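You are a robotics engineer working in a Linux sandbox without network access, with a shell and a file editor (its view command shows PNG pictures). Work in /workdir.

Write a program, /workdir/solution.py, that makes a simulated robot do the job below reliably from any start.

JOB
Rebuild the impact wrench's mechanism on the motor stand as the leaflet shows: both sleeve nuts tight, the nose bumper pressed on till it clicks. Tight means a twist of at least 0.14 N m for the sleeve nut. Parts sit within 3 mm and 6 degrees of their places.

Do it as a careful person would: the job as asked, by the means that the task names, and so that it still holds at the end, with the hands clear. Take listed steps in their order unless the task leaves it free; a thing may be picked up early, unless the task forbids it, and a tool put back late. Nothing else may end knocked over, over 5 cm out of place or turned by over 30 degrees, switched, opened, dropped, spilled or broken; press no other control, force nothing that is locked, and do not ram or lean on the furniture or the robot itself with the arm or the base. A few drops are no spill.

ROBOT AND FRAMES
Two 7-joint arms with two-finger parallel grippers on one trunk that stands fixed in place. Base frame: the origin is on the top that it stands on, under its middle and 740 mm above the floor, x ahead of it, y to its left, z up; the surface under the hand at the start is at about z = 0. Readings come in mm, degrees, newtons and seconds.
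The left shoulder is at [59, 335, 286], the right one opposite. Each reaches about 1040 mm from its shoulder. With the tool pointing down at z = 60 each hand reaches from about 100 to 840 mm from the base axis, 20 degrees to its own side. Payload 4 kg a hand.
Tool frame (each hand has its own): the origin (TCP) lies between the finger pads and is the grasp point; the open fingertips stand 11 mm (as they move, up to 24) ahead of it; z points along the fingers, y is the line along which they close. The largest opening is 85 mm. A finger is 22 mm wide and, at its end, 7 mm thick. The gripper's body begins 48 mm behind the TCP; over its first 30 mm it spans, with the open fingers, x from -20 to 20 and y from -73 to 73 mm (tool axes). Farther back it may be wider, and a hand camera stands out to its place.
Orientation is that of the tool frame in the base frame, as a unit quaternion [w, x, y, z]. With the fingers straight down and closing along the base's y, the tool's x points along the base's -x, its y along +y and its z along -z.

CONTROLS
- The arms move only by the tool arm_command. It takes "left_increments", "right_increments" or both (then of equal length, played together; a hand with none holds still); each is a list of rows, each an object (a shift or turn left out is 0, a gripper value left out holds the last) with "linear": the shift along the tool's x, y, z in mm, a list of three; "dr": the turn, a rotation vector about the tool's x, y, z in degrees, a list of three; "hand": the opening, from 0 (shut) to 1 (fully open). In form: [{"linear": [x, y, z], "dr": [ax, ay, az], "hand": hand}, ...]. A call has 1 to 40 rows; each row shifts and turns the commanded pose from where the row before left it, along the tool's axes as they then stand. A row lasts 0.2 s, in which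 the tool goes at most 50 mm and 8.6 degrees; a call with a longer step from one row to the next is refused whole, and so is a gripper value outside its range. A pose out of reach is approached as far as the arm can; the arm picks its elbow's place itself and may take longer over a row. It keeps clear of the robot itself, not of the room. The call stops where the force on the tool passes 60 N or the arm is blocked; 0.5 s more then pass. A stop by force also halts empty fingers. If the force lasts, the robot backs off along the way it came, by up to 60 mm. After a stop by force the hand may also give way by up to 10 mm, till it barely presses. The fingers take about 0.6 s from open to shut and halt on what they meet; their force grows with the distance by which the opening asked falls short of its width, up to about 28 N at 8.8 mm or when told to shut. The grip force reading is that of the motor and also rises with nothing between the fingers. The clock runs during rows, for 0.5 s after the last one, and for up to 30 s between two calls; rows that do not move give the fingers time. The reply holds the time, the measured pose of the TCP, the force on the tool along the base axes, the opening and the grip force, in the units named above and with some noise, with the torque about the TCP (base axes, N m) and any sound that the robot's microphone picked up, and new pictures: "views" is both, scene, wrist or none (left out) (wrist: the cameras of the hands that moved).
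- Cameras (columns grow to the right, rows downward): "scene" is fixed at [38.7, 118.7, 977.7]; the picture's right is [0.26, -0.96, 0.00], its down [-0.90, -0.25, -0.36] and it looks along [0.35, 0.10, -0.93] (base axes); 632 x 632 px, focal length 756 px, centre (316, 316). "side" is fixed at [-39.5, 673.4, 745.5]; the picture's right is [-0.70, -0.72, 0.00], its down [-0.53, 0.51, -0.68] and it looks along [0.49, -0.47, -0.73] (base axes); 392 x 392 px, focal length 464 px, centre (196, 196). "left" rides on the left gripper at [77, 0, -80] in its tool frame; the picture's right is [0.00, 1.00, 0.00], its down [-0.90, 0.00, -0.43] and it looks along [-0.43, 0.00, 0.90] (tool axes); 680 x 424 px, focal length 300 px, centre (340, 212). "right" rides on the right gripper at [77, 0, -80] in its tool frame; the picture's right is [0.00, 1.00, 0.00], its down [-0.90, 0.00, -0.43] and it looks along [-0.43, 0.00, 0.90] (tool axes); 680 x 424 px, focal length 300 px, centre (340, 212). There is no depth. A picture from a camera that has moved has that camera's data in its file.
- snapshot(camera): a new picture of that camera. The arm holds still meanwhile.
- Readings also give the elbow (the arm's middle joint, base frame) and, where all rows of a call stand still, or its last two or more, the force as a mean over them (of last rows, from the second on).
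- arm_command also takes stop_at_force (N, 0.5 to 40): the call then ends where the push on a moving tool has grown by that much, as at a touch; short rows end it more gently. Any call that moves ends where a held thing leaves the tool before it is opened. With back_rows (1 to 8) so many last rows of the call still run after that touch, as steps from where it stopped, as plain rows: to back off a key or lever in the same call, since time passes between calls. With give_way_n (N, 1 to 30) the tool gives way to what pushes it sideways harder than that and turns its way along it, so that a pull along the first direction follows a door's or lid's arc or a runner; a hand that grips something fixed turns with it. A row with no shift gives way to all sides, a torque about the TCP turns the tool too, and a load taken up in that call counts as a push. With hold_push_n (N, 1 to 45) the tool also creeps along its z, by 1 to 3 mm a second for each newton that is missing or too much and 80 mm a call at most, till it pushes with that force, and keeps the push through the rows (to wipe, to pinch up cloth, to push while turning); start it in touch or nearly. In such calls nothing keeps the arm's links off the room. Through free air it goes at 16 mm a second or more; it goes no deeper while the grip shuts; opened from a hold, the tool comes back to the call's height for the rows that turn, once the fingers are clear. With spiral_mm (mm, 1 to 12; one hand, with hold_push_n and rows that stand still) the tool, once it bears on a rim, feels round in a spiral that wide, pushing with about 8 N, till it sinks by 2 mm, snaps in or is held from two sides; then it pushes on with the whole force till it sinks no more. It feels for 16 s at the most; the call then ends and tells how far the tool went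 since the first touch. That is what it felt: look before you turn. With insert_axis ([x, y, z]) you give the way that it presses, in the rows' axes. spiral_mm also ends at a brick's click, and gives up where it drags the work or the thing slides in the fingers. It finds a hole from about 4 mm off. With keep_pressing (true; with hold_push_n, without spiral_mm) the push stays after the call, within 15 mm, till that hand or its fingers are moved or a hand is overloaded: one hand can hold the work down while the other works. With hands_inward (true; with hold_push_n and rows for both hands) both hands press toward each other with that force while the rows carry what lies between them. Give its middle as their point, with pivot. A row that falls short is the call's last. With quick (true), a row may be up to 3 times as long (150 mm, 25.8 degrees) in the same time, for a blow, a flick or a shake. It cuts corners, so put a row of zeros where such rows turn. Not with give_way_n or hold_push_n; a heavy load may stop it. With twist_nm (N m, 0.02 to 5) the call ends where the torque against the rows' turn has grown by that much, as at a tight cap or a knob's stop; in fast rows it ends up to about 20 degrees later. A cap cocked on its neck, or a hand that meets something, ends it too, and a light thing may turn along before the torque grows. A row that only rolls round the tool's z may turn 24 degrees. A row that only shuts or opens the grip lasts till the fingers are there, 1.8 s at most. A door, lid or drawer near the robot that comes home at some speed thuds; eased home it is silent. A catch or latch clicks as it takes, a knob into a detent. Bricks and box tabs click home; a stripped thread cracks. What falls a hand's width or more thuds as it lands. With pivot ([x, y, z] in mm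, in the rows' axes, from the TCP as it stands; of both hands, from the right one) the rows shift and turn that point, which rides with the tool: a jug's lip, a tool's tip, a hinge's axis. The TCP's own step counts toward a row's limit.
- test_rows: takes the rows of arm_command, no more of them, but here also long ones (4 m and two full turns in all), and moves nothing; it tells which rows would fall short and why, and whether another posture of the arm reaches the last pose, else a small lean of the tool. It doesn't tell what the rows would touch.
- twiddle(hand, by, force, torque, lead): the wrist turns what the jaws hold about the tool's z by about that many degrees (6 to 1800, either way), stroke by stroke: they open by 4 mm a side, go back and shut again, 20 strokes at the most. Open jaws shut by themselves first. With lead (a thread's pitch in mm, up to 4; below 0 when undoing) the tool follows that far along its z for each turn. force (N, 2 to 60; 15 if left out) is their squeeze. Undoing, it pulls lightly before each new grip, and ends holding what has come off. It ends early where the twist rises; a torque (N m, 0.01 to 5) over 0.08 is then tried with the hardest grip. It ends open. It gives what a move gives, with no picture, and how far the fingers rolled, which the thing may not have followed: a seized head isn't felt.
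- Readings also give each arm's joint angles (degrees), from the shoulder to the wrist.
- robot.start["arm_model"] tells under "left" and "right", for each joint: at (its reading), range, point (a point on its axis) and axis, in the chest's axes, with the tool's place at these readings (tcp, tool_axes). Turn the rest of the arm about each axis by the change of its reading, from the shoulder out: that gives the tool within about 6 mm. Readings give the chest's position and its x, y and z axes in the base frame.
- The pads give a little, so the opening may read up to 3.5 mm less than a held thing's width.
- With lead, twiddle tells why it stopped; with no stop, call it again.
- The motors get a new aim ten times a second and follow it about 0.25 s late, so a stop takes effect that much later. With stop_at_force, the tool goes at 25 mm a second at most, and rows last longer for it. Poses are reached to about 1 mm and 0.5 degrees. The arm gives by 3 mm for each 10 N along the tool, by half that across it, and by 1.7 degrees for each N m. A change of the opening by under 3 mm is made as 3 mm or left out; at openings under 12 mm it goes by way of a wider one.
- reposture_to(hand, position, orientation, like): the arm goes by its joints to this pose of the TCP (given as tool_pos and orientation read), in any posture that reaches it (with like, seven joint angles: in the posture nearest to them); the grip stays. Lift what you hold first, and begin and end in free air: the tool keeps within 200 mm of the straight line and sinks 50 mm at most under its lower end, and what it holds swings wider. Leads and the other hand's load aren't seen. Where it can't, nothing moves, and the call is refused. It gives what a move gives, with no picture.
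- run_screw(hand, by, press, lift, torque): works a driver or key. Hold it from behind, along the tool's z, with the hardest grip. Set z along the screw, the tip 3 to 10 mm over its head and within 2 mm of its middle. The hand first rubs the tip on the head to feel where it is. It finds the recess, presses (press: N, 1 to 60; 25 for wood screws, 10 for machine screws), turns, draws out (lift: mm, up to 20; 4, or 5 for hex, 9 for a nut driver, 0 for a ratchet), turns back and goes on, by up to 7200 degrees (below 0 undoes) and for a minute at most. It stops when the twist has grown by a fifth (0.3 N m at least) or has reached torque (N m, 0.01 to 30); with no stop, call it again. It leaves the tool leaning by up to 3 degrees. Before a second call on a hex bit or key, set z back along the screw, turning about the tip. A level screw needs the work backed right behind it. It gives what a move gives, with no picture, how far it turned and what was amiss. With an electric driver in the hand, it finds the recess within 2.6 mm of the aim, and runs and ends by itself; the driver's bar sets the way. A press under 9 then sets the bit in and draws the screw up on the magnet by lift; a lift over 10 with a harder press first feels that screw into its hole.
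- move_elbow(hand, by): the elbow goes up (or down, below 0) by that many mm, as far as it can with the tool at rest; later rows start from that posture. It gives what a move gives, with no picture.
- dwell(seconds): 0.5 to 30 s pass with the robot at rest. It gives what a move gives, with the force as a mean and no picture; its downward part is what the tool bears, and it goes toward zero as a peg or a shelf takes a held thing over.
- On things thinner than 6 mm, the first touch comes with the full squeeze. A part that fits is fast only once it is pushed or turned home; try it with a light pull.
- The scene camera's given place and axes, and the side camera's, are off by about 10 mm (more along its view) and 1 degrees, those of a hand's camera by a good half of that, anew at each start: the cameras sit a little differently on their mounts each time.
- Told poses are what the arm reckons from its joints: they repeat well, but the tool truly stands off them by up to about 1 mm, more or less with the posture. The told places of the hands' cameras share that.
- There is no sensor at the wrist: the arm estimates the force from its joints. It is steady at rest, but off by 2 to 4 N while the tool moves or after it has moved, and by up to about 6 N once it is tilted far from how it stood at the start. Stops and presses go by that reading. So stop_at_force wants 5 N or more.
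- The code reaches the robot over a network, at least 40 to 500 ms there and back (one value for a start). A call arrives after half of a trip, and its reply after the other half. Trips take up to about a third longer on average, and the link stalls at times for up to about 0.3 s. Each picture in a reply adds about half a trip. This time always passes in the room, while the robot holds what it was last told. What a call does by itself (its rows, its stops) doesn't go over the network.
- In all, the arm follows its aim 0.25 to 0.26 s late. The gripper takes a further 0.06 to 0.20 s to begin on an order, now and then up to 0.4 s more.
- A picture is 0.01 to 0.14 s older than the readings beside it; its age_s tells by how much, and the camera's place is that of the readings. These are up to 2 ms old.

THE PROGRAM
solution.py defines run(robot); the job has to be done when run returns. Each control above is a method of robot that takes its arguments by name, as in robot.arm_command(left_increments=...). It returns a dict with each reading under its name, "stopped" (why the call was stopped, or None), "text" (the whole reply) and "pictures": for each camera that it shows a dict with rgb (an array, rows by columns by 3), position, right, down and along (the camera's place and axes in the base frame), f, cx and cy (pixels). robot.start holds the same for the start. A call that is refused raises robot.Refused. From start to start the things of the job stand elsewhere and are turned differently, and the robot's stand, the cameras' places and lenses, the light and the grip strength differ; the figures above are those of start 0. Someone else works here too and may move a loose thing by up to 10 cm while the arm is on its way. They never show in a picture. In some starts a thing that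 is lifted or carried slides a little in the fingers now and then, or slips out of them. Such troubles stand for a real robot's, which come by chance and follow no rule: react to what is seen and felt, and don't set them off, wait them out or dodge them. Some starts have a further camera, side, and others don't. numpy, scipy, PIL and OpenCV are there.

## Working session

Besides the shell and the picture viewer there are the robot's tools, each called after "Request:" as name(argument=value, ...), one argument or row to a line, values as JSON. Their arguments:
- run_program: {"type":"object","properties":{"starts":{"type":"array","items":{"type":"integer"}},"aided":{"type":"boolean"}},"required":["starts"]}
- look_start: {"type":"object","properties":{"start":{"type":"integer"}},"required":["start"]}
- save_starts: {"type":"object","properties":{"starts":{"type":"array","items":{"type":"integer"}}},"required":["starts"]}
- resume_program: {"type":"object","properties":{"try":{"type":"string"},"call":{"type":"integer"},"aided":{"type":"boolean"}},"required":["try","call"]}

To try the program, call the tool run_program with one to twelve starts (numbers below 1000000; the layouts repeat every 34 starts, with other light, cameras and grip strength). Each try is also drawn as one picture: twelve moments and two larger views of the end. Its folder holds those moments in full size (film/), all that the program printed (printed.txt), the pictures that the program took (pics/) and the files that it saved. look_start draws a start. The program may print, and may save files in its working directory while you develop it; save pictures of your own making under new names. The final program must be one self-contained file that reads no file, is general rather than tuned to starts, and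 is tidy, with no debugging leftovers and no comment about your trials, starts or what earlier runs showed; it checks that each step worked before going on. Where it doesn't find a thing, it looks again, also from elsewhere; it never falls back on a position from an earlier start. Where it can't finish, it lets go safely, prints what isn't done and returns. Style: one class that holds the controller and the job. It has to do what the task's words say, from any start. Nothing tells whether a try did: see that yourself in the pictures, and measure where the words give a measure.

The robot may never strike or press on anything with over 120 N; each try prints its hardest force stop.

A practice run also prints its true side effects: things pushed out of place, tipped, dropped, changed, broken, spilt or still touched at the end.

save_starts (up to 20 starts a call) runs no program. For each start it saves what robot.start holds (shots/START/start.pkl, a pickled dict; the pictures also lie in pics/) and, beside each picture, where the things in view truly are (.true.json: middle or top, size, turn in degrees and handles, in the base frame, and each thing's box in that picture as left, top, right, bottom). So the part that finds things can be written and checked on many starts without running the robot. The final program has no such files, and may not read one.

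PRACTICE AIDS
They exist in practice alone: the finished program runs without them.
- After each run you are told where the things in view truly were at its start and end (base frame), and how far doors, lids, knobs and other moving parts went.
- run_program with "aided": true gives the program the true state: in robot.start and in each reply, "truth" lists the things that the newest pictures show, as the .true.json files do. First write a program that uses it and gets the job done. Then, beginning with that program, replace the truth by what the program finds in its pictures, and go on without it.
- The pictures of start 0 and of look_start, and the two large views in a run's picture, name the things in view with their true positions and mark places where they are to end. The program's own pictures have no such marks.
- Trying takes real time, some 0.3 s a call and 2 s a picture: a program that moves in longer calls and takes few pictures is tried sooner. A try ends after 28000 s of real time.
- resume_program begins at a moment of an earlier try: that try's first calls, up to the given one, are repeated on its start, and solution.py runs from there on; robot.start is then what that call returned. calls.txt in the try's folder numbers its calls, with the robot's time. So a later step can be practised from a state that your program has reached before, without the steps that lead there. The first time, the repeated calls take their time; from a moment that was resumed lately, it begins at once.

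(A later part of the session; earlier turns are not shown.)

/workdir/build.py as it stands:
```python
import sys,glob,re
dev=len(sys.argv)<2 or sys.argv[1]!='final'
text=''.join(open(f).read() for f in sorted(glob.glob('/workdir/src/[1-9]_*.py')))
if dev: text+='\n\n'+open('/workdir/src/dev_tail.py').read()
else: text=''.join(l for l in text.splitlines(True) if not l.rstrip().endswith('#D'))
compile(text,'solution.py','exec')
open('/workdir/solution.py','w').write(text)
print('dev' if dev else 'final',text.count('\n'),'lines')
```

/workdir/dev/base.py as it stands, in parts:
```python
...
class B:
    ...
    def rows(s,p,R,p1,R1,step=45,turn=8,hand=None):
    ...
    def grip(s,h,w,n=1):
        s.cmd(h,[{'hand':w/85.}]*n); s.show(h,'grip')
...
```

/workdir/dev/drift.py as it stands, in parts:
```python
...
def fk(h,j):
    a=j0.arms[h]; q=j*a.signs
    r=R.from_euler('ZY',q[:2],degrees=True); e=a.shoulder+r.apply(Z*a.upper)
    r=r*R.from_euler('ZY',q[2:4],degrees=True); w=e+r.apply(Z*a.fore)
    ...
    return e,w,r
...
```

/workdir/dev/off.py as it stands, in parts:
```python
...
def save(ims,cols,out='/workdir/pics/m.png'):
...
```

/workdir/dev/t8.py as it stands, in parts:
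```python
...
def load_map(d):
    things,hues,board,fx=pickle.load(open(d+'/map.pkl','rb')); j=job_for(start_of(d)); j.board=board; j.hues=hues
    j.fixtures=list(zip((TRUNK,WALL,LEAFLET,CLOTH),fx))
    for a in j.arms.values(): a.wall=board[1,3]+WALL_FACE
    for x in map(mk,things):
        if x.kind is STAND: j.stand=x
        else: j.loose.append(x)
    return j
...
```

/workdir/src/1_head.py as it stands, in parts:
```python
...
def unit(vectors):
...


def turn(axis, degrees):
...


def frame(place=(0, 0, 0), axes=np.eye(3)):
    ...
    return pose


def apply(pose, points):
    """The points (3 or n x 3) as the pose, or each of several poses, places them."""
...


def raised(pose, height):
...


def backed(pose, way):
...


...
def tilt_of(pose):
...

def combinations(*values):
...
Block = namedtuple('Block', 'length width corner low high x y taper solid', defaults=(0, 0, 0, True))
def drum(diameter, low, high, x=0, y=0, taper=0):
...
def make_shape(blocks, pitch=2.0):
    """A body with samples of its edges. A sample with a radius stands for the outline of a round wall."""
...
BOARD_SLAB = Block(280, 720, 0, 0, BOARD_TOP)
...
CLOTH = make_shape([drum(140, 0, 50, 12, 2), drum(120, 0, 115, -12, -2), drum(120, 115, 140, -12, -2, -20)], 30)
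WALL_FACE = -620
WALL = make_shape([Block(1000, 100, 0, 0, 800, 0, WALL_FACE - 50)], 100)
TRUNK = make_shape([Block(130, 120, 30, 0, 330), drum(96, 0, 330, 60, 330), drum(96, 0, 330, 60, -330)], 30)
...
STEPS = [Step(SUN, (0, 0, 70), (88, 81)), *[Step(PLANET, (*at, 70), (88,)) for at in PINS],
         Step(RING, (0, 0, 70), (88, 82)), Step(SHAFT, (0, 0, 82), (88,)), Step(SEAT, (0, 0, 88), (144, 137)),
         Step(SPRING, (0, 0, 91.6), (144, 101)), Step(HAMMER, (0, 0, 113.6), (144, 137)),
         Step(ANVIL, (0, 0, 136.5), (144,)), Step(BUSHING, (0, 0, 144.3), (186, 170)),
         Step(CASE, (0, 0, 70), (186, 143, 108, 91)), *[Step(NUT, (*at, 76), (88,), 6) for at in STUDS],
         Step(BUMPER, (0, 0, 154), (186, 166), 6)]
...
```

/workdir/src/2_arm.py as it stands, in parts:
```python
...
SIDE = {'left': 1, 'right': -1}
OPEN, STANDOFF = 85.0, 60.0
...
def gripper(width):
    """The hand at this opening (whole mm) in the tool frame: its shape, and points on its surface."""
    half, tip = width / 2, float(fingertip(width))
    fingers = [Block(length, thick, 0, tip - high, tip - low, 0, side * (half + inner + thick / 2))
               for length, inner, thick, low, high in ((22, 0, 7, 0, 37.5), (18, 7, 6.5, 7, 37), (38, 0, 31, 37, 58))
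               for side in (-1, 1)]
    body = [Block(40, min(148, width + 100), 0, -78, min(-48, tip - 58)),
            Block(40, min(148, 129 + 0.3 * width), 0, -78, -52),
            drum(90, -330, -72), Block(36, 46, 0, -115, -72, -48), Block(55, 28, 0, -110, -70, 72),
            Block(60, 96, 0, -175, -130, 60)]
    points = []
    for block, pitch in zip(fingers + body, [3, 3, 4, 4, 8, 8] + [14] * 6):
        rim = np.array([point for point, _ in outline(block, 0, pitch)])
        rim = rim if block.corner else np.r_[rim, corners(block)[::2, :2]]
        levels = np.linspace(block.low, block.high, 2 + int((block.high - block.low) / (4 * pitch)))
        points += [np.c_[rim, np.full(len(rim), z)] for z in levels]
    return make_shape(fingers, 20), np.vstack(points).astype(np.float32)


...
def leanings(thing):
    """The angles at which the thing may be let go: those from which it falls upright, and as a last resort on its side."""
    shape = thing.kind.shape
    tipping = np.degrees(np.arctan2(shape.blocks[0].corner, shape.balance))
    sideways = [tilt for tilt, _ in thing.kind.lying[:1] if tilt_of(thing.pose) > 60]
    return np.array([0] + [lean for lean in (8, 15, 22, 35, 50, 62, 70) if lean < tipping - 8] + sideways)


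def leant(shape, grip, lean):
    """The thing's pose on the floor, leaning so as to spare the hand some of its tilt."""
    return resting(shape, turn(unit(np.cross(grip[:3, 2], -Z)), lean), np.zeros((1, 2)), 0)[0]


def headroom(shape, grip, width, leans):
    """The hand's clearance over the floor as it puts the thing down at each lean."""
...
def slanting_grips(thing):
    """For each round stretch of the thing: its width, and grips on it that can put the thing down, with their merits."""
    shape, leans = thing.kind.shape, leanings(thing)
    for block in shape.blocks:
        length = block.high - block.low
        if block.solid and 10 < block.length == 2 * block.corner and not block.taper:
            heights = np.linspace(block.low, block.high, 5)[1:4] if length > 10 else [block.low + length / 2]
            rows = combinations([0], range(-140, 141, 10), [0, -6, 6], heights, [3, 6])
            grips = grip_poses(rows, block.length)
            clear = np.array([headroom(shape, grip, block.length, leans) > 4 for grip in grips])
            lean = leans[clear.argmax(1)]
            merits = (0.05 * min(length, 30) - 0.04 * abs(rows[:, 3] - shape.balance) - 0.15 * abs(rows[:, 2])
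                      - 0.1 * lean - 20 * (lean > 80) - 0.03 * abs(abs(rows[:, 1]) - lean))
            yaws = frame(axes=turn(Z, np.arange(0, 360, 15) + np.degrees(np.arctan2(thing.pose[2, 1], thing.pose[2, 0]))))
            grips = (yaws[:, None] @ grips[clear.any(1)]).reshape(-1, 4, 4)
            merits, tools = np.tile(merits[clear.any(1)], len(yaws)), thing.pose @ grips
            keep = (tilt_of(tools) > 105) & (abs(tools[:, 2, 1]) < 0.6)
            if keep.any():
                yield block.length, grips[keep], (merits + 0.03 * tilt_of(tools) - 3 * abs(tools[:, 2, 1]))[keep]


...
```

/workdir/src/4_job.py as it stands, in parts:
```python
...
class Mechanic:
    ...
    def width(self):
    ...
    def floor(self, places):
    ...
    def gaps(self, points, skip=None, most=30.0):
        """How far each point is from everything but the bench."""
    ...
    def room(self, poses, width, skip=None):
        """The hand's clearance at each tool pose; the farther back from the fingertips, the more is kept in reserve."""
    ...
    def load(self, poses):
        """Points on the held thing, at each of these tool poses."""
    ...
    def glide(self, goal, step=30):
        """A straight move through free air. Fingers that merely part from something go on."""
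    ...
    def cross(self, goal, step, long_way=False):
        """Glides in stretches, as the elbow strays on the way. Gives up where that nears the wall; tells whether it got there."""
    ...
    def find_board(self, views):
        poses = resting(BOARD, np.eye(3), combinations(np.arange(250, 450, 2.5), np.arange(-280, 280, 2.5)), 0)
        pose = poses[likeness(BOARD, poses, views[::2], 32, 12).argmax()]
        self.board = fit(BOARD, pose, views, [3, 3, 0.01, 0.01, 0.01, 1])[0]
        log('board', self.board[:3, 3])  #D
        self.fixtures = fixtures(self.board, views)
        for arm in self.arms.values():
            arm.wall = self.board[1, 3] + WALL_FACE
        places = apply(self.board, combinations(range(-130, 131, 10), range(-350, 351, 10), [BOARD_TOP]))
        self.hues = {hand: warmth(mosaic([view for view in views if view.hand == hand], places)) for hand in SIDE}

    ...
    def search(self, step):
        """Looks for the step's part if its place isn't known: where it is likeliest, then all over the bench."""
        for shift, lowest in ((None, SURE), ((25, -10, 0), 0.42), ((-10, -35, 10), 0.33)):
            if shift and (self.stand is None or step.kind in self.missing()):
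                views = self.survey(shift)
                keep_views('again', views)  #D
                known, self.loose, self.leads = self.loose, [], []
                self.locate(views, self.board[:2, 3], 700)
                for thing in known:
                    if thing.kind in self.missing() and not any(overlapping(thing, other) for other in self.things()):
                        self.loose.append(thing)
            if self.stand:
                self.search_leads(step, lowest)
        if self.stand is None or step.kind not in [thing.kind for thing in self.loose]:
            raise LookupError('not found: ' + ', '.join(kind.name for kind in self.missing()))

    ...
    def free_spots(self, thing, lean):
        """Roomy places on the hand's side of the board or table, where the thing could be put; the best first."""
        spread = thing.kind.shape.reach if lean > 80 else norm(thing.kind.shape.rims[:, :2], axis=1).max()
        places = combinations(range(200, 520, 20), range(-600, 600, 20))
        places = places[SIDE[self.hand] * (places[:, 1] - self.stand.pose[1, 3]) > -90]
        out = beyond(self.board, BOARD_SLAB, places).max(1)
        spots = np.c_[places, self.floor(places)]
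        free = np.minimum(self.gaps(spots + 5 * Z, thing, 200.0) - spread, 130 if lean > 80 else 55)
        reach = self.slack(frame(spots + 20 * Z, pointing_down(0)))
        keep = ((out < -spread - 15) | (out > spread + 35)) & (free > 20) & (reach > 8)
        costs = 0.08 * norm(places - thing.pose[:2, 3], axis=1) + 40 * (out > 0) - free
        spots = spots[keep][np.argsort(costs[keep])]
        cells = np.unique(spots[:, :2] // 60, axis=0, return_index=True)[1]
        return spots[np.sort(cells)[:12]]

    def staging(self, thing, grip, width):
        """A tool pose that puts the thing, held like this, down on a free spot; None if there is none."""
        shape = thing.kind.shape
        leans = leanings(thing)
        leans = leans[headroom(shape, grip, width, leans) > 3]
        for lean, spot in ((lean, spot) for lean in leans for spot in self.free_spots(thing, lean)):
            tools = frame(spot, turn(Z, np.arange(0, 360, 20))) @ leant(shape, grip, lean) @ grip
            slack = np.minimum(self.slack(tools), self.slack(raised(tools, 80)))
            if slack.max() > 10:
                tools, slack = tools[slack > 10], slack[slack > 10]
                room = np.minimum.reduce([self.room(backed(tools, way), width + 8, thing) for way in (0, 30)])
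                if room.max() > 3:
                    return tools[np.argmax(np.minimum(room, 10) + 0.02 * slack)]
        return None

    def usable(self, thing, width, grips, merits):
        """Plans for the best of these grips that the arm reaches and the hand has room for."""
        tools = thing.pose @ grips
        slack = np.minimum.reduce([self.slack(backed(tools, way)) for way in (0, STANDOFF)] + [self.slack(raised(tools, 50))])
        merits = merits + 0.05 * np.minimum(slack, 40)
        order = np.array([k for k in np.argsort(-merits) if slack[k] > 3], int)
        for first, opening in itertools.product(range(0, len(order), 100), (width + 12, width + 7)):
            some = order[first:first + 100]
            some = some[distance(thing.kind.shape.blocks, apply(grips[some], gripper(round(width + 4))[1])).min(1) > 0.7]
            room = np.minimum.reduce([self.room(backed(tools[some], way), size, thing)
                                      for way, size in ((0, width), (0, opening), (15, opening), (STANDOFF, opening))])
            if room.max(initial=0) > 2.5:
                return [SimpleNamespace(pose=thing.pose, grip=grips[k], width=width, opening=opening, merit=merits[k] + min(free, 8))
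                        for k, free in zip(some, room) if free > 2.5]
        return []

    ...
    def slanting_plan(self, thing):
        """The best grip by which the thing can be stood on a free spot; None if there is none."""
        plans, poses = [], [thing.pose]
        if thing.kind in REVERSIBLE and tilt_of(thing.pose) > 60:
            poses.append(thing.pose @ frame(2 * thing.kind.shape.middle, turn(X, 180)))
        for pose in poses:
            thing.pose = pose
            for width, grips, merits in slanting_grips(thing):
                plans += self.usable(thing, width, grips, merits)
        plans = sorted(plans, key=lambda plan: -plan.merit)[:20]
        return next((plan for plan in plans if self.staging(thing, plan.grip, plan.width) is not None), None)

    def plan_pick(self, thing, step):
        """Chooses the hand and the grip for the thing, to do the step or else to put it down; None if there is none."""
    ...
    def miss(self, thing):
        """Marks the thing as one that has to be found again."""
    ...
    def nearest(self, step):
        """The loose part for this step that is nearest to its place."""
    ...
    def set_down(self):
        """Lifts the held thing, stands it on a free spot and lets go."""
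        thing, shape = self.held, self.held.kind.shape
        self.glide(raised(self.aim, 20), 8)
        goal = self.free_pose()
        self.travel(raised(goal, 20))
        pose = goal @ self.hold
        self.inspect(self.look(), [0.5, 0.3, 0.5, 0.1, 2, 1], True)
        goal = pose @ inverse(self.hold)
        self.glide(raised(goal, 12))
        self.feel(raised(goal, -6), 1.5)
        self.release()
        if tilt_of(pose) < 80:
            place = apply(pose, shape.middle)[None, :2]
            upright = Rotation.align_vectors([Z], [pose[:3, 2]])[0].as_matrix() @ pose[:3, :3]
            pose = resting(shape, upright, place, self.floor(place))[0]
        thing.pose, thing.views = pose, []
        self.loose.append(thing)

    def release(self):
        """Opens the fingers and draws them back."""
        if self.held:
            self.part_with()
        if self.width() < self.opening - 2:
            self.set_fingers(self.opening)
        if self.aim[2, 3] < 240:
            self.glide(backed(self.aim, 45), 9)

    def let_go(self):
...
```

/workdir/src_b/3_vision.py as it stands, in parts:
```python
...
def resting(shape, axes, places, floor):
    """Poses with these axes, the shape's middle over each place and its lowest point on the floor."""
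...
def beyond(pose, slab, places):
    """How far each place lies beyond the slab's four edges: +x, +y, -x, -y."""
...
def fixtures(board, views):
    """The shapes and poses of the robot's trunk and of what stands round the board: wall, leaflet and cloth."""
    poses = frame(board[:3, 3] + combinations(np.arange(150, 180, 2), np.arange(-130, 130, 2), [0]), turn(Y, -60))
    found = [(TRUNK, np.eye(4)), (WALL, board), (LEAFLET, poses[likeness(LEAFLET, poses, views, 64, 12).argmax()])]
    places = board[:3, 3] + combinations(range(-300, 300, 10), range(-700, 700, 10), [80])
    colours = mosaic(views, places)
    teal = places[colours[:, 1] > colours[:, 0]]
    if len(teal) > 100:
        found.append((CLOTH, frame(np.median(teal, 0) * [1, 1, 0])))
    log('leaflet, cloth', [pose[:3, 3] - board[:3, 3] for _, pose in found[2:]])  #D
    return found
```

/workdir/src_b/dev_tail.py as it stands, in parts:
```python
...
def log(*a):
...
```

View /workdir/runs/020_start29/film.png

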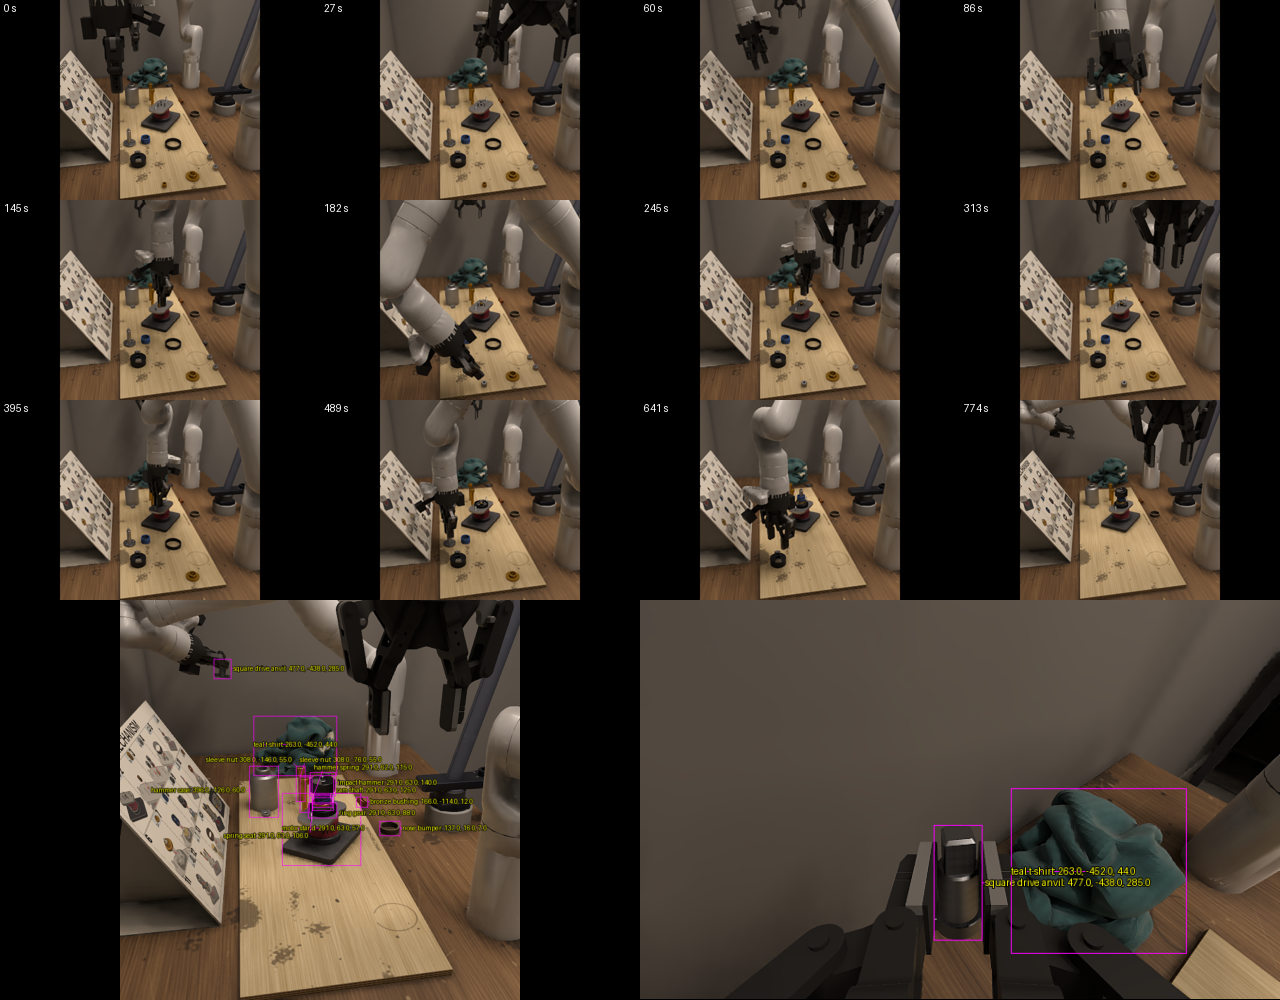

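```bash
cd /workdir && cat > dev/blk.py <<'EOF'
import sys,re
exec(open('/workdir/dev/drift.py').read().split('print(j0')[0])
for d in sys.argv[1:]:
  for f in sorted(glob.glob(f'/workdir/runs/{d}*/log.txt')):
    n=0; far=[]
    for l in open(f):
        if l.startswith('board'): b=np.array([float(x) for x in l.strip()[7:-1].split()]); 
        if l.startswith('leaflet'): lf=l.strip()[:70]
        m=re.match(r'   > (\S+) (.) (\S+) (\d+) .* j \[(.*?)\]',l)
        if m:
            h={'l':'left','r':'right'}[m[2]]; j=np.array([float(x) for x in m[5].split(',')]); e,w,r=fk(h,j); far.append(w)
            if 'blocked' in l and n<30:
                n+=1
                if n%4==1: print('  ',h,'elbow',(e-b).round(),'wrist',(w-b).round(),w.round())
    far=np.array(far)-b; print(f.split('/')[-2],b.round(),lf,'farthest wrist',far[far[:,0].argmax()].round(), far[far[:,1].argmax()].round())
EOF
python3 dev/blk.py 020 019 017 | cut -c1-200
```

```text
   right elbow [ 104. -144.  366.] wrist [ 340. -198.  165.] [ 706. -334.  165.]
   right elbow [  99. -130.  380.] wrist [ 340. -181.  185.] [ 706. -317.  185.]
   right elbow [  96. -123.  387.] wrist [ 341. -169.  196.] [ 707. -305.  196.]
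   right elbow [  93. -109.  387.] wrist [ 340. -147.  196.] [ 706. -283.  196.]
020_start10 [ 366. -136.   -0.] leaflet, cloth [array([166.,  32.,   0.]), array([ -50., -500.,    0.] farthest wrist [ 341. -169.  196.] [-87. 636. 688.]
020_start17 [366. 115.  -0.] leaflet, cloth [array([174.,  18.,   0.]), array([ -50., -500.,    0.] farthest wrist [173. 376. 369.] [-28. 471. 377.]
   right elbow [  62. -172.  450.] wrist [ 339. -254.  327.] [ 655. -190.  327.]
   right elbow [  66. -178.  450.] wrist [ 340. -258.  320.] [ 656. -193.  320.]
   right elbow [  63. -179.  457.] wrist [ 340. -262.  334.] [ 656. -197.  334.]
   right elbow [  69. -183.  450.] wrist [ 338. -260.  306.] [ 653. -196.  306.]
   right elbow [  70. -191.  457.] wrist [ 339. -263.  310.] [ 654. -199.  310.]
020_start29 [315.  64.  -0.] leaflet, cloth [array([172., -10.,   0.]), array([ -50., -500.,    0.] farthest wrist [ 342. -264.  317.] [-38. 437. 688.]
020_start3 [366. 164.  -0.] leaflet, cloth [array([164., -12.,   0.]), array([ -50., -500.,    0.] farthest wrist [225. 248. 426.] [ 63. 467. 346.]
019_start10 [ 366. -136.   -0.] leaflet, cloth [array([164.,  34.,   0.]), array([ -50.  , -500.  ,    farthest wrist [165.  95. 550.] [-87. 636. 688.]
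019_start14 [366. 164.  -0.] leaflet, cloth [array([166.,  -6.,   0.]), array([ -50.  , -500.  ,    farthest wrist [196. 200. 418.] [-86. 468. 395.]
019_start15 [366. 165.  -0.] leaflet, cloth [array([166.,  -4.,   0.]), array([ -50., -500.,    0.] farthest wrist [146. 334. 390.] [-40. 376. 361.]
   right elbow [ -31. -564.  598.] wrist [ 158. -547.  348.] [ 474. -483.  348.]
   right elbow [ -85. -565.  630.] wrist [ 158. -452.  466.] [ 474. -388.  466.]
   right elbow [ -85. -565.  630.] wrist [ 158. -452.  466.] [ 474. -388.  466.]
019_start29 [315.  64.  -0.] leaflet, cloth [array([172., -10.,   0.]), array([ -50., -500.,    0.] farthest wrist [ 276. -332.  347.] [ 80. 625. 331.]
017_start10 [ 366. -136.   -0.] leaflet, cloth [array([164.,  34.,   0.]), array([ -50., -500.,    0.] farthest wrist [164.  94. 581.] [-87. 636. 688.]
017_start14 [366. 164.  -0.] leaflet, cloth [array([166.,  -6.,   0.]), array([ -50.  , -500.  ,    farthest wrist [ 138. -152.  555.] [-86. 335. 688.]
017_start15 [366. 165.  -0.] leaflet, cloth [array([166.,  -4.,   0.]), array([ -45., -500.,    0.] farthest wrist [ 142. -155.  545.] [-88. 336. 688.]
017_start2 [366. -37.  -0.] leaflet, cloth [array([166.,  -4.,   0.]), array([ -50., -500.,    0.] farthest wrist [186. 205. 372.] [-90. 541. 688.]
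017_start29 [315.  64.  -0.] leaflet, cloth [array([172., -10.,   0.]), array([ -50., -500.,    0.] farthest wrist [ 234. -383.  350.] [114. 590. 336.]
017_start9 [366. -37.  -0.] leaflet, cloth [array([166.,  -4.,   0.]), array([ -50., -500.,    0.] farthest wrist [ 174. -443.  380.] [-88. 539. 688.]
```

```bash
cd /workdir && python3 - <<'EOF'
exec(open('/workdir/dev/off.py').read())
ims=[]
for d,ks in (('020_start10',(12,20,21,18)),('020_start3',(12,20,21,18))):
    V=pickle.load(open(f'/workdir/runs/{d}/001_survey.pk','rb'))
    ims+=[cv2.resize(V[k]['rgb'],None,fx=.6,fy=.6,interpolation=cv2.INTER_AREA) for k in ks]
save(ims,4)
EOF
```

```text
(no output)
```

View /workdir/pics/m.png

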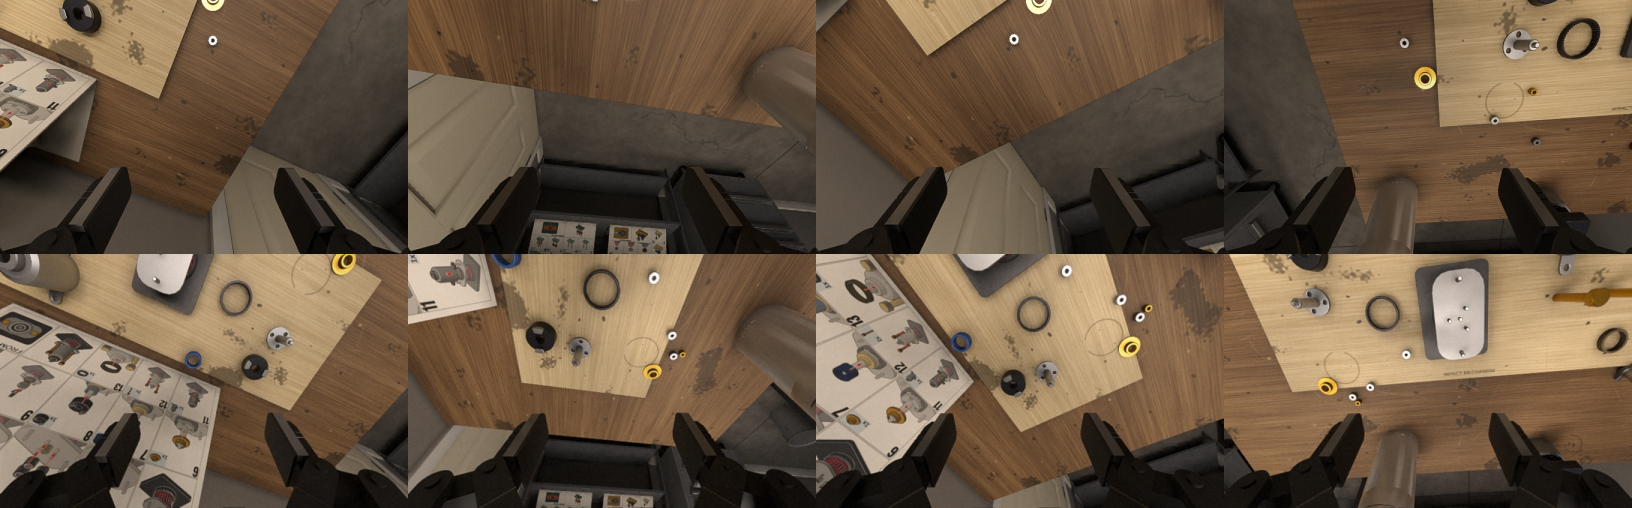

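```bash
cd /workdir && python3 - <<'EOF'
def sub(path, old, new, count=1):
    t=open(path).read(); assert t.count(old)==1,(old,t.count(old)); open(path,'w').write(t.replace(old,new))
A,J,H,V='src/2_arm.py','src/4_job.py','src/1_head.py','src/3_vision.py'
sub(H,"WALL_FACE = -620\nWALL = make_shape([Block(1000, 100, 0, 0, 800, 0, WALL_FACE - 50)], 100)",
"""# The walls stand this far ahead of the board's middle and to its right.
FAR_WALL, SIDE_WALL = 385, 620
WALLS = make_shape([Block(100, 1400, 0, 0, 800, FAR_WALL + 50), Block(1000, 100, 0, 0, 800, 0, -SIDE_WALL - 50)], 100)""")
sub(V,"(WALL, board)","(WALLS, board)")
sub(V,"what stands round the board: wall, leaflet","what stands round the board: walls, leaflet")
sub(J,"self.board[1, 3] + WALL_FACE","self.board[1, 3] - SIDE_WALL")
sub(A,"drum(90, -330, -72)","drum(90, -365, -72)")
sub(J,"""        places = combinations(range(200, 520, 20), range(-600, 600, 20))
        places = places[SIDE[self.hand] * (places[:, 1] - self.stand.pose[1, 3]) > -90]
""","""        places = self.board[:2, 3] + combinations(range(-160, 161, 20), range(-460, 461, 20))
        places = places[(SIDE[self.hand] * (places[:, 1] - self.stand.pose[1, 3]) > -90) & (places[:, 0] > 190)]
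""")
sub(J,"width + 8, thing) for way in (0, 30)]","width + 8, thing) for way in (0, 45)]")
sub(J,"""        if self.aim[2, 3] < 240:
            self.glide(backed(self.aim, 45), 9)
""","""        if self.aim[2, 3] < 230:
            back = backed(self.aim, 45)
            self.glide(back if self.room(back, self.width()) > 0 else raised(self.aim, 45), 9)
""")
sub(J,"((-10, -35, 10), 0.33))","((-10, -35, 10), 0.28))")
EOF
python3 build.py; sed -i 's/(TRUNK,WALL,LEAFLET/(TRUNK,WALLS,LEAFLET/; s/+WALL_FACE/-SIDE_WALL/' dev/t8.py
cat > dev/t17.py <<'EOF'
# chain of plans for tilted things, with earlier parts already built
import sys; args=sys.argv[1:]; sys.argv[1:]=['lib']
exec(open('/workdir/dev/t8.py').read())
for d in args:
    j=load_map('/workdir/'+d); print(d[-8:],j.board[:2,3].round())
    for step in STEPS:
        if step.kind not in [t.kind for t in j.loose]: continue
        x=j.nearest(step)
        for _ in range(4):
            if tilt_of(x.pose)<2 and _==0: break
            p=j.plan_pick(x,step)
            if p is None: print('   NO PLAN',x.kind.name,x.pose[:3,3]); break
            if p.square: break
            g=j.staging(x,p.grip,p.width); pose=g@inverse(p.grip)
            print('  ',x.kind.name,j.hand,x.pose[:2,3].round(),'tilt',round(tilt_of(x.pose)),'pitch',round(180-tilt_of(p.grip)),'->',pose[:2,3].round(),'lean',round(tilt_of(pose)),'put',round(180-tilt_of(g)),'wrist',(apply(g,-309*Z)-j.board[:3,3]).round())
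            if tilt_of(pose)<80:
                place=apply(pose,x.kind.shape.middle)[None,:2]
                pose=resting(x.kind.shape,Rotation.align_vectors([Z],[pose[:3,2]])[0].as_matrix()@pose[:3,:3],place,j.floor(place))[0]
            x.pose=pose
        else: print('   LOOP')
        j.miss(x); x.pose=j.stand.pose@frame(step.place); j.built.append(x)
EOF
timeout 570 python3 dev/t17.py $(ls -d runs/*/map.pkl | xargs -n1 dirname) 2>&1 | cut -c1-150
```

```text
dev 1602 lines
9_start0 [366. 164.]
   bronze bushing right [207.  -3.] tilt 92 pitch 70 -> [265. -92.] lean 35 put 35 wrist [-132.  -70.  293.]
_start10 [ 366. -136.]
   nose bumper right [ 214. -314.] tilt 20 pitch 40 -> [ 327. -436.] lean 8 put 32 wrist [ 122. -364.  303.]
0_start1 [316.  64.]
   nose bumper right [ 195. -296.] tilt 39 pitch 60 -> [ 376. -255.] lean 8 put 52 wrist [104. -65. 226.]
_start11 [366. -35.]
   planet gear left [314. 348.] tilt 90 pitch 60 -> [427. 248.] lean 35 put 25 wrist [ 85. 421. 321.]
_start13 [365. -35.]
   nose bumper right [ 309. -396.] tilt 35 pitch 40 -> [ 346. -255.] lean 8 put 32 wrist [ 151. -191.  303.]
_start14 [366. 164.]
   anvil right [202.  -0.] tilt 96 pitch 100 -> [265.  -3.] lean 94 put 6 wrist [-108. -163.  350.]
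   anvil right [265.  -3.] tilt 94 pitch 100 -> [265.  -3.] lean 94 put 6 wrist [-108. -163.  350.]
   anvil right [265.  -3.] tilt 94 pitch 100 -> [265.  -3.] lean 94 put 6 wrist [-108. -163.  350.]
   anvil right [265.  -3.] tilt 94 pitch 100 -> [265.  -3.] lean 94 put 6 wrist [-108. -163.  350.]
   LOOP
_start17 [366. 115.]
   planet gear left [204. 410.] tilt 90 pitch 50 -> [349. 413.] lean 35 put 15 wrist [ 50. 241. 339.]
   nose bumper right [ 344. -252.] tilt 24 pitch 30 -> [ 346. -205.] lean 0 put 30 wrist [ 133. -259.  306.]
_start22 [366. 164.]
   impact hammer left [523. 417.] tilt 15 pitch 0 -> [466. 464.] lean 0 put 0 wrist [100. 300. 351.]
   nose bumper right [212. 117.] tilt 18 pitch 0 -> [266.  44.] lean 0 put 0 wrist [-100. -120.  347.]
_start29 [315.  64.]
   anvil right [ 196. -314.] tilt 97 pitch 130 -> [ 357. -246.] lean 94 put 36 wrist [ 194. -385.  293.]
   anvil right [ 357. -246.] tilt 94 pitch 90 -> [ 312. -241.] lean 94 put 4 wrist [  50. -292.  351.]
   anvil right [ 312. -241.] tilt 94 pitch 70 -> [413. 147.] lean 8 put 62 wrist [-103.  291.  189.]
   bronze bushing right [ 170. -114.] tilt 40 pitch 50 -> [415. 144.] lean 0 put 50 wrist [-93. 237. 237.]
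0_start3 [366. 164.]
   anvil right [ 215. -141.] tilt 19 pitch 20 -> [266.  24.] lean 0 put 20 wrist [-188.  -69.  343.]
_start32 [367. -35.]
   spring seat left [334. 327.] tilt 31 pitch 0 -> [347. 245.] lean 0 put 0 wrist [-20. 280. 351.]
_start15 [366. 165.]
4_start2 [366. -37.]
_start24 [366. -37.]
_start27 [ 366. -136.]
4_start4 [366. 164.]
_start10 [ 366. -136.]
   anvil right [ 332. -510.] tilt 97 pitch 130 -> [ 342. -454.] lean 94 put 36 wrist [  83. -441.  293.]
   anvil right [ 342. -454.] tilt 94 pitch 90 -> [ 324. -424.] lean 94 put 4 wrist [   7. -315.  351.]
   anvil right [ 324. -424.] tilt 94 pitch 60 -> [266. -56.] lean 0 put 60 wrist [-290.  298.  199.]
   nose bumper right [ 213. -314.] tilt 20 pitch 40 -> [ 327. -436.] lean 8 put 32 wrist [ 123. -360.  303.]
_start14 [366. 164.]
   anvil right [202.  -0.] tilt 96 pitch 100 -> [265.  -3.] lean 94 put 6 wrist [-108. -163.  350.]
   anvil right [265.  -3.] tilt 94 pitch 100 -> [265.  -3.] lean 94 put 6 wrist [-108. -163.  350.]
   anvil right [265.  -3.] tilt 94 pitch 100 -> [265.  -3.] lean 94 put 6 wrist [-108. -163.  350.]
   anvil right [265.  -3.] tilt 94 pitch 100 -> [265.  -3.] lean 94 put 6 wrist [-108. -163.  350.]
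   LOOP
```

```bash
cd /workdir && cat > dev/t18.py <<'EOF'
import sys; sys.argv[1:]=['lib']
exec(open('/workdir/dev/t8.py').read())
j=load_map('/workdir/runs/017_start14')
for step in STEPS[:9]:
    if step.kind in [t.kind for t in j.loose]:
        x=j.nearest(step); j.miss(x); x.pose=j.stand.pose@frame(step.place); j.built.append(x)
x=j.nearest(STEPS[9]); p=j.plan_pick(x,STEPS[9]); x.pose=j.staging(x,p.grip,p.width)@inverse(p.grip)
print([(t.kind.name,t.pose[:2,3].round()) for t in j.loose], j.stand.pose[:2,3], x.pose[:3,2], len(gripper(26)[1]))
for hand in SIDE:
  j.hand=hand; plans=[]
  for width,grips,merits in slanting_grips(x): 
    pl=j.usable(x,width,grips,merits); plans+=pl; print(hand,width,len(grips),len(pl))
  for p in sorted(plans,key=lambda p:-p.merit)[:20:4]:
    t=time.time(); g=j.staging(x,p.grip,p.width); print(round(180-tilt_of(p.grip)),p.width,round(p.merit,1),None if g is None else round(tilt_of(g@inverse(p.grip))),time.time()-t)
  print(j.free_spots(x,0)[:,:2].round().tolist())
EOF
python3 dev/t18.py
```

```text
[('bronze bushing', array([180.,  79.])), ('nose bumper', array([ 353., -135.])), ('sleeve nut', array([358., -46.])), ('sleeve nut', array([358.,  24.])), ('hammer case', array([446., -26.])), ('anvil', array([265.,  -3.]))] [347.04 143.77] [ 0.85 -0.52 -0.07] 774
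left 22 484 0
left 18 1843 14
100 18 -14.6 94 0.016762971878051758
90 18 -17.5 94 0.01692986488342285
90 18 -18.9 94 0.01710057258605957
90 18 -19.9 94 0.020392894744873047
[[346.0, 404.0], [366.0, 404.0], [346.0, 424.0], [366.0, 424.0], [426.0, 424.0], [466.0, 224.0], [306.0, 484.0], [366.0, 484.0], [426.0, 484.0], [466.0, 84.0], [466.0, 164.0], [266.0, 584.0]]
right 22 484 0
right 18 1843 9
100 18 -14.3 94 0.025197744369506836
90 18 -17.2 94 0.024960041046142578
90 18 -19.1 94 0.025086164474487305
[[266.0, 4.0], [266.0, -16.0], [266.0, -76.0], [446.0, -156.0], [306.0, -16.0], [306.0, -76.0], [306.0, 4.0], [466.0, 224.0], [286.0, -156.0], [466.0, 84.0], [266.0, 224.0], [466.0, 164.0]]
```

```bash
cd /workdir && python3 - <<'EOF'
def sub(path, old, new, count=1):
    t=open(path).read(); assert t.count(old)==1,(old,t.count(old)); open(path,'w').write(t.replace(old,new))
J='src/4_job.py'
t=open(J).read(); a=t.index('    def staging('); b=t.index('    def usable(')
open(J,'w').write(t[:a]+'''    def staging(self, thing, grip, width, steepest=180):
        """A tool pose that puts the thing, held like this, down on a free spot; None if there is none.

        It is laid on its side only where the hand could then take it nearer to its top."""
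        shape, leans = thing.kind.shape, leanings(thing)
        slant = np.degrees(np.arctan2(grip[2, 0], -grip[2, 2]))
        regrip = frame(axes=turn(Y, np.copysign(60, slant) - slant))
        for lean in leans[(leans < steepest) & (headroom(shape, grip, width, leans) > 3)]:
            for spot in self.free_spots(thing, lean):
                tools = frame(spot, turn(Z, np.arange(0, 360, 20))) @ leant(shape, grip, lean) @ grip
                needed = [tools, backed(tools, 45), raised(tools, 80)]
                needed += [backed(tools @ regrip, way) for way in (12, STANDOFF) if lean > 80]
                slack = np.minimum.reduce([self.slack(poses) for poses in needed])
                if slack.max() > 10:
                    room = np.minimum.reduce([self.room(poses[slack > 10], width + 8, thing) for poses in needed])
                    if room.max() > 3:
                        return tools[slack > 10][np.argmax(np.minimum(room, 10) + 0.02 * slack[slack > 10])]
        return None

'''+t[b:])
sub(J,"return spots[np.sort(cells)[:12]]","return spots[np.sort(cells)[:30]]")
sub(J,"""        return next((plan for plan in plans if self.staging(thing, plan.grip, plan.width) is not None), None)
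""","""        return next((plan for steepest in (80, 180) for plan in plans
                     if self.staging(thing, plan.grip, plan.width, steepest) is not None), None)
""")
EOF
python3 build.py
cat > dev/t19.py <<'EOF'
# random fallen things: length of the chain of put-downs
import sys; args=sys.argv[1:]; sys.argv[1:]=['lib']
exec(open('/workdir/dev/t8.py').read())
rng=np.random.default_rng(int(args[0])); N=int(args[1]); names=args[2:]
maps=[os.path.dirname(f) for f in sorted(glob.glob('/workdir/runs/*/map.pkl'))]
def chain(j,x,step):
    out=[]
    for _ in range(5):
        p=j.plan_pick(x,step)
        if p is None: return out+['NONE']
        if p.square: return out
        g=j.staging(x,p.grip,p.width); pose=g@inverse(p.grip)
        out.append((j.hand[0],round(180-tilt_of(p.grip)),round(tilt_of(pose)),*(pose[:2,3]-j.board[:2,3]).round().astype(int).tolist()))
        if tilt_of(pose)<80:
            place=apply(pose,x.kind.shape.middle)[None,:2]
            pose=resting(x.kind.shape,Rotation.align_vectors([Z],[pose[:3,2]])[0].as_matrix()@pose[:3,:3],place,j.floor(place))[0]
        x.pose=pose
    return out+['LOOP']
for name in names:
  k=[i for i,s in enumerate(STEPS) if name in s.kind.name][0]; step=STEPS[k]; lens=[]; t0=time.time()
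  while len(lens)<N:
    d=maps[rng.integers(len(maps))]; j=load_map(d)
    if len(j.loose)<14: continue
    for s in STEPS[:k]:
        x=j.nearest(s); j.miss(x); x.pose=j.stand.pose@frame(s.place); j.built.append(x)
    if step.kind not in [t.kind for t in j.loose]: continue
    x=j.nearest(step); sh=x.kind.shape
    place=j.board[None,:2,3]+rng.uniform([-210,-430],[150,430])
    out=beyond(j.board,BOARD_SLAB,place).max()
    if -sh.reach<out<sh.reach: continue
    tilt,roll=x.kind.lying[rng.integers(len(x.kind.lying))]
    x.pose=resting(sh,turn(Z,rng.uniform(0,360))@turn(Y,tilt)@turn(Z,roll),place,j.floor(place))[0]
    if j.gaps(apply(x.pose,sh.rims),x).min()<2: continue
    p0=(place[0]-j.board[:2,3]).round(); gap=j.gaps(apply(x.pose,sh.rims),x).min(); t=time.time(); c=chain(j,x,step); lens.append(len(c) if c[-1] not in('NONE','LOOP') else c[-1])
    if len(c)>2 or c[-1] in('NONE','LOOP'): print('  ',name,d[-8:],p0,tilt,round(gap),c,round(time.time()-t),'s',flush=True)
  print(name,lens,round(time.time()-t0),'s',flush=True)
EOF
(timeout 280 python3 dev/t17.py runs/017_start14 runs/017_start10 runs/010_start29 2>&1 | cut -c1-150) ; timeout 280 python3 dev/t19.py 0 40 anvil | cut -c1-220
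```

```text
dev 1607 lines
_start14 [366. 164.]
   anvil right [202.  -0.] tilt 96 pitch 100 -> [ 425. -123.] lean 94 put 6 wrist [  52. -283.  350.]
   anvil right [ 425. -123.] tilt 94 pitch 60 -> [266. -76.] lean 0 put 60 wrist [-193.   34.  199.]
_start10 [ 366. -136.]
   anvil right [ 332. -510.] tilt 97 pitch 130 -> [ 426. -460.] lean 94 put 36 wrist [  63. -487.  293.]
   anvil right [ 426. -460.] tilt 94 pitch 70 -> [ 432. -463.] lean 22 put 48 wrist [ 222. -507.  256.]
   nose bumper right [ 213. -314.] tilt 20 pitch 40 -> [ 327. -436.] lean 8 put 32 wrist [ 123. -360.  303.]
_start29 [315.  64.]
   anvil right [ 196. -314.] tilt 97 pitch 130 -> [379. 162.] lean 94 put 36 wrist [-54. 219. 293.]
   anvil left [379. 162.] tilt 94 pitch 70 -> [377. 247.] lean 8 put 62 wrist [233. 418. 190.]
   bronze bushing right [ 170. -114.] tilt 40 pitch 50 -> [415. 144.] lean 0 put 50 wrist [-93. 237. 237.]
   anvil 4_start4 [-113. -395.] 94 30 ['NONE'] 6 s
   anvil _start27 [  25. -194.] 94 15 ['NONE'] 5 s
   anvil _start29 [-187.  194.] 94 25 ['NONE'] 4 s
anvil ['NONE', 1, 1, 1, 1, 1, 1, 1, 1, 1, 1, 1, 1, 1, 1, 1, 1, 2, 1, 1, 2, 'NONE', 1, 1, 1, 1, 1, 2, 'NONE', 1, 2, 2, 1, 2, 1, 1, 1, 1, 1, 1] 60 s
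```

```bash
cd /workdir && (timeout 560 python3 dev/t19.py 1 16 shaft nut seat bushing | cut -c1-220) & (cd /workdir; timeout 560 python3 dev/t19.py 2 16 planet sun 'impact hammer' spring case | cut -c1-220); wait
```

```text
shaft [2, 2, 1, 2, 1, 1, 1, 1, 1, 2, 1, 1, 1, 1, 1, 1] 58 s
   planet 9_start0 [-156.  -58.] 90 30 ['NONE'] 28 s
   planet 0_start3 [ 43. -37.] 90 3 ['NONE'] 18 s
   planet 9_start0 [ 91. -99.] 90 27 ['NONE'] 11 s
   planet _start27 [-169. -413.] 90 30 ['NONE'] 5 s
   planet _start15 [ -3. 101.] 90 10 ['NONE'] 9 s
planet [1, 1, 1, 'NONE', 1, 1, 1, 1, 1, 1, 1, 1, 'NONE', 'NONE', 'NONE', 'NONE'] 125 s
   sun 0_start3 [-128.  163.] 90 20 [('r', 90, 90, -95, -124), ('r', 90, 90, -95, -124), ('r', 90, 90, -95, -124), ('r', 90, 90, -95, -124), ('r', 90, 90, -95, -124), 'LOOP'] 12 s
   sun _start13 [-205. -175.] 90 30 [('l', 90, 90, 99, 454), ('l', 90, 90, 101, 466), ('l', 90, 90, 99, 454), ('l', 90, 90, 101, 466), ('l', 90, 90, 99, 454), 'LOOP'] 11 s
   sun _start27 [  88. -335.] 90 30 [('r', 90, 90, 81, -314), ('r', 90, 90, 81, -314), ('r', 90, 90, 81, -314), ('r', 90, 90, 81, -314), ('r', 90, 90, 81, -314), 'LOOP'] 10 s
   sun 0_start3 [ -49. -156.] 90 30 ['NONE'] 5 s
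   sun _start14 [ -70. -115.] 90 17 ['NONE'] 7 s
   sun _start15 [-157. -249.] 90 30 [('r', 90, 90, -95, -224), ('r', 90, 90, -99, -226), ('r', 90, 90, -99, -226), ('r', 90, 90, -99, -226), ('r', 90, 90, -99, -226), 'LOOP'] 14 s
   sun 9_start0 [-101.   97.] 90 19 [('r', 90, 90, -35, -304), ('r', 90, 90, -46, -300), ('r', 90, 90, -46, -300), ('r', 90, 90, -46, -300), ('r', 90, 90, -46, -300), 'LOOP'] 10 s
   sun 4_start2 [ 136. -379.] 90 30 [('r', 90, 90, 135, -464), ('r', 90, 90, 135, -464), ('r', 90, 90, 135, -464), ('r', 90, 90, 135, -464), ('r', 90, 90, 135, -464), 'LOOP'] 6 s
   sun _start14 [  67. -375.] 90 30 [('r', 90, 90, 105, -324), ('r', 90, 90, 94, -320), ('r', 90, 90, 94, -320), ('r', 90, 90, 94, -320), ('r', 90, 90, 94, -320), 'LOOP'] 5 s
   sun _start32 [-46. 145.] 90 11 [('l', 90, 90, 99, 454), ('l', 90, 90, 101, 466), ('l', 90, 90, 99, 454), ('l', 90, 90, 101, 466), ('l', 90, 90, 99, 454), 'LOOP'] 9 s
   sun 4_start4 [  76. -385.] 90 30 [('r', 90, 90, 83, -325), ('r', 90, 90, 75, -324), ('r', 90, 90, 75, -324), ('r', 90, 90, 75, -324), ('r', 90, 90, 75, -324), 'LOOP'] 5 s
   sun _start27 [-179. -211.] 90 30 [('l', 90, 90, -99, 166), ('l', 90, 90, -99, 166), ('l', 90, 90, -99, 166), ('l', 90, 90, -99, 166), ('l', 90, 90, -99, 166), 'LOOP'] 9 s
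   sun _start15 [-71. -46.] 90 26 ['NONE'] 5 s
   sun 4_start4 [-13. 252.] 90 30 [('l', 90, 90, -65, 464), ('l', 90, 90, -65, 464), ('l', 90, 90, -65, 464), ('l', 90, 90, -65, 464), ('l', 90, 90, -65, 464), 'LOOP'] 10 s
   sun 9_start0 [-194.  329.] 90 30 ['NONE'] 2 s
   sun _start14 [  47. -264.] 90 26 ['NONE'] 6 s
sun ['LOOP', 'LOOP', 'LOOP', 'NONE', 'NONE', 'LOOP', 'LOOP', 'LOOP', 'LOOP', 'LOOP', 'LOOP', 'LOOP', 'NONE', 'LOOP', 'NONE', 'NONE'] 125 s
impact hammer [1, 1, 1, 1, 2, 1, 2, 2, 1, 1, 2, 1, 2, 2, 2, 2] 30 s
   spring 4_start2 [ -45. -192.] 180 16 ['NONE'] 5 s
   spring _start14 [  62. -117.] 132 9 [('r', 140, 132, -95, 60), ('l', 140, 132, 61, 315), ('l', 90, 35, 59, 324)] 5 s
   spring _start11 [-117.  -52.] 180 21 ['NONE'] 7 s
   spring 4_start4 [-36. 137.] 180 30 ['NONE'] 4 s
   spring 4_start2 [-35. 390.] 180 30 ['NONE'] 4 s
spring ['NONE', 2, 3, 1, 2, 'NONE', 2, 1, 1, 2, 1, 1, 'NONE', 1, 'NONE', 2] 71 sTraceback (most recent call last):
  File "/workdir/dev/t19.py", line 25, in <module>
    x=j.nearest(s); j.miss(x); x.pose=j.stand.pose@frame(s.place); j.built.append(x)
  File "<string>", line 1234, in nearest
ValueError: min() iterable argument is empty
Traceback (most recent call last):
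  File "/workdir/dev/t19.py", line 25, in <module>
    x=j.nearest(s); j.miss(x); x.pose=j.stand.pose@frame(s.place); j.built.append(x)
  File "<string>", line 1234, in nearest
ValueError: min() iterable argument is empty
```

```bash
cd /workdir && python3 - <<'EOF'
def sub(path, old, new, count=1):
    t=open(path).read(); assert t.count(old)==1,(old,t.count(old)); open(path,'w').write(t.replace(old,new))
A,J='src/2_arm.py','src/4_job.py'
sub(A,"(8, 15, 22, 35, 50, 62, 70)","(8, 15, 22, 30, 38, 50, 62, 70)")
sub(A,'''    """The thing's pose on the floor, leaning so as to spare the hand some of its tilt."""
    return resting(shape, turn(unit(np.cross(grip[:3, 2], -Z)), lean), np.zeros((1, 2)), 0)[0]
''','''    """The thing's pose just over the floor, leaning so as to spare the hand some of its tilt."""
    return resting(shape, turn(unit(np.cross(grip[:3, 2], -Z)), lean), np.zeros((1, 2)), 1.2)[0]
''')
sub(A,"[0, -6, 6], heights, [3, 6])","[0, -6, 6], heights, [1, 3, 6])")
sub(A,"""                      - 0.1 * lean - 20 * (lean > 80) - 0.03 * abs(abs(rows[:, 1]) - lean))
""","""                      - 6 * (rows[:, 4] < 3) - 0.1 * lean - 20 * (lean > 80) - 0.03 * abs(abs(rows[:, 1]) - lean))
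""")
sub(J,"""        if tilt_of(pose) < 80:
            place = apply(pose, shape.middle)[None, :2]
            upright = Rotation.align_vectors([Z], [pose[:3, 2]])[0].as_matrix() @ pose[:3, :3]
            pose = resting(shape, upright, place, self.floor(place))[0]
        thing.pose, thing.views = pose, []
""","""        place = apply(pose, shape.middle)[None, :2]
        righting = Rotation.align_vectors([Z], [pose[:3, 2]])[0].as_matrix() if tilt_of(pose) < 80 else np.eye(3)
        thing.pose, thing.views = resting(shape, righting @ pose[:3, :3], place, self.floor(place))[0], []
""")
EOF
python3 build.py
python3 - <<'EOF'
t=open('/workdir/dev/t19.py').read()
t=t.replace("if len(j.loose)<14: continue","if len(j.loose)<15: continue")
t=t.replace("        if p is None: return out+['NONE']","""        if p is None:
            why=[]
            for h in SIDE:
                j.hand=h; pl=[q for a in slanting_grips(x) for q in j.usable(x,*a)]
                why.append([(round(180-tilt_of(q.grip)),round(q.merit)) for q in sorted(pl,key=lambda q:-q.merit)[:20:10]])
            return out+[why,'NONE']""")
open('/workdir/dev/t19.py','w').write(t)
EOF
(timeout 560 python3 dev/t19.py 1 14 sun seat nut | cut -c1-200) & (cd /workdir; timeout 560 python3 dev/t19.py 2 16 planet bushing 'hammer spring' case | cut -c1-200); wait
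```

```text
dev 1605 lines
sun [1, 1, 1, 1, 1, 1, 1, 2, 1, 1, 2, 2, 1, 1] 154 s
   seat _start29 [  28. -219.] 180 10 [[[], []], 'NONE'] 52 s
   seat _start14 [-139.  427.] 180 30 [('r', 130, 132, -95, 60), ('l', 140, 132, 61, 315), ('l', 90, 38, 59, 324)] 25 s
   seat _start27 [ -22. -164.] 180 4 [[[], []], 'NONE'] 32 s
seat [1, 'NONE', 1, 1, 1, 1, 1, 3, 1, 1, 1, 2, 1, 'NONE'] 146 s
   nut _start17 [ -29. -416.] 86.5 6 [[[], []], 'NONE'] 93 s
nut [1, 'NONE', 1, 1, 1, 1, 2, 1, 1, 1, 2, 1, 1, 1] 120 s
   planet 9_start0 [-156.  -58.] 90 30 [[[], []], 'NONE'] 130 s
   planet _start13 [ 91. -99.] 90 22 [[[], []], 'NONE'] 88 s
   planet _start15 [ -3. 101.] 90 10 [[[], []], 'NONE'] 69 s
planet [1, 1, 1, 'NONE', 1, 1, 1, 1, 1, 1, 1, 1, 1, 'NONE', 1, 'NONE'] 422 s
   bushing _start32 [-172. -427.] 90 30 [[[], []], 'NONE'] 18 s
bushing [1, 1, 1, 2, 1, 1, 1, 1, 1, 1, 1, 1, 1, 'NONE', 1, 1] 50 s
```

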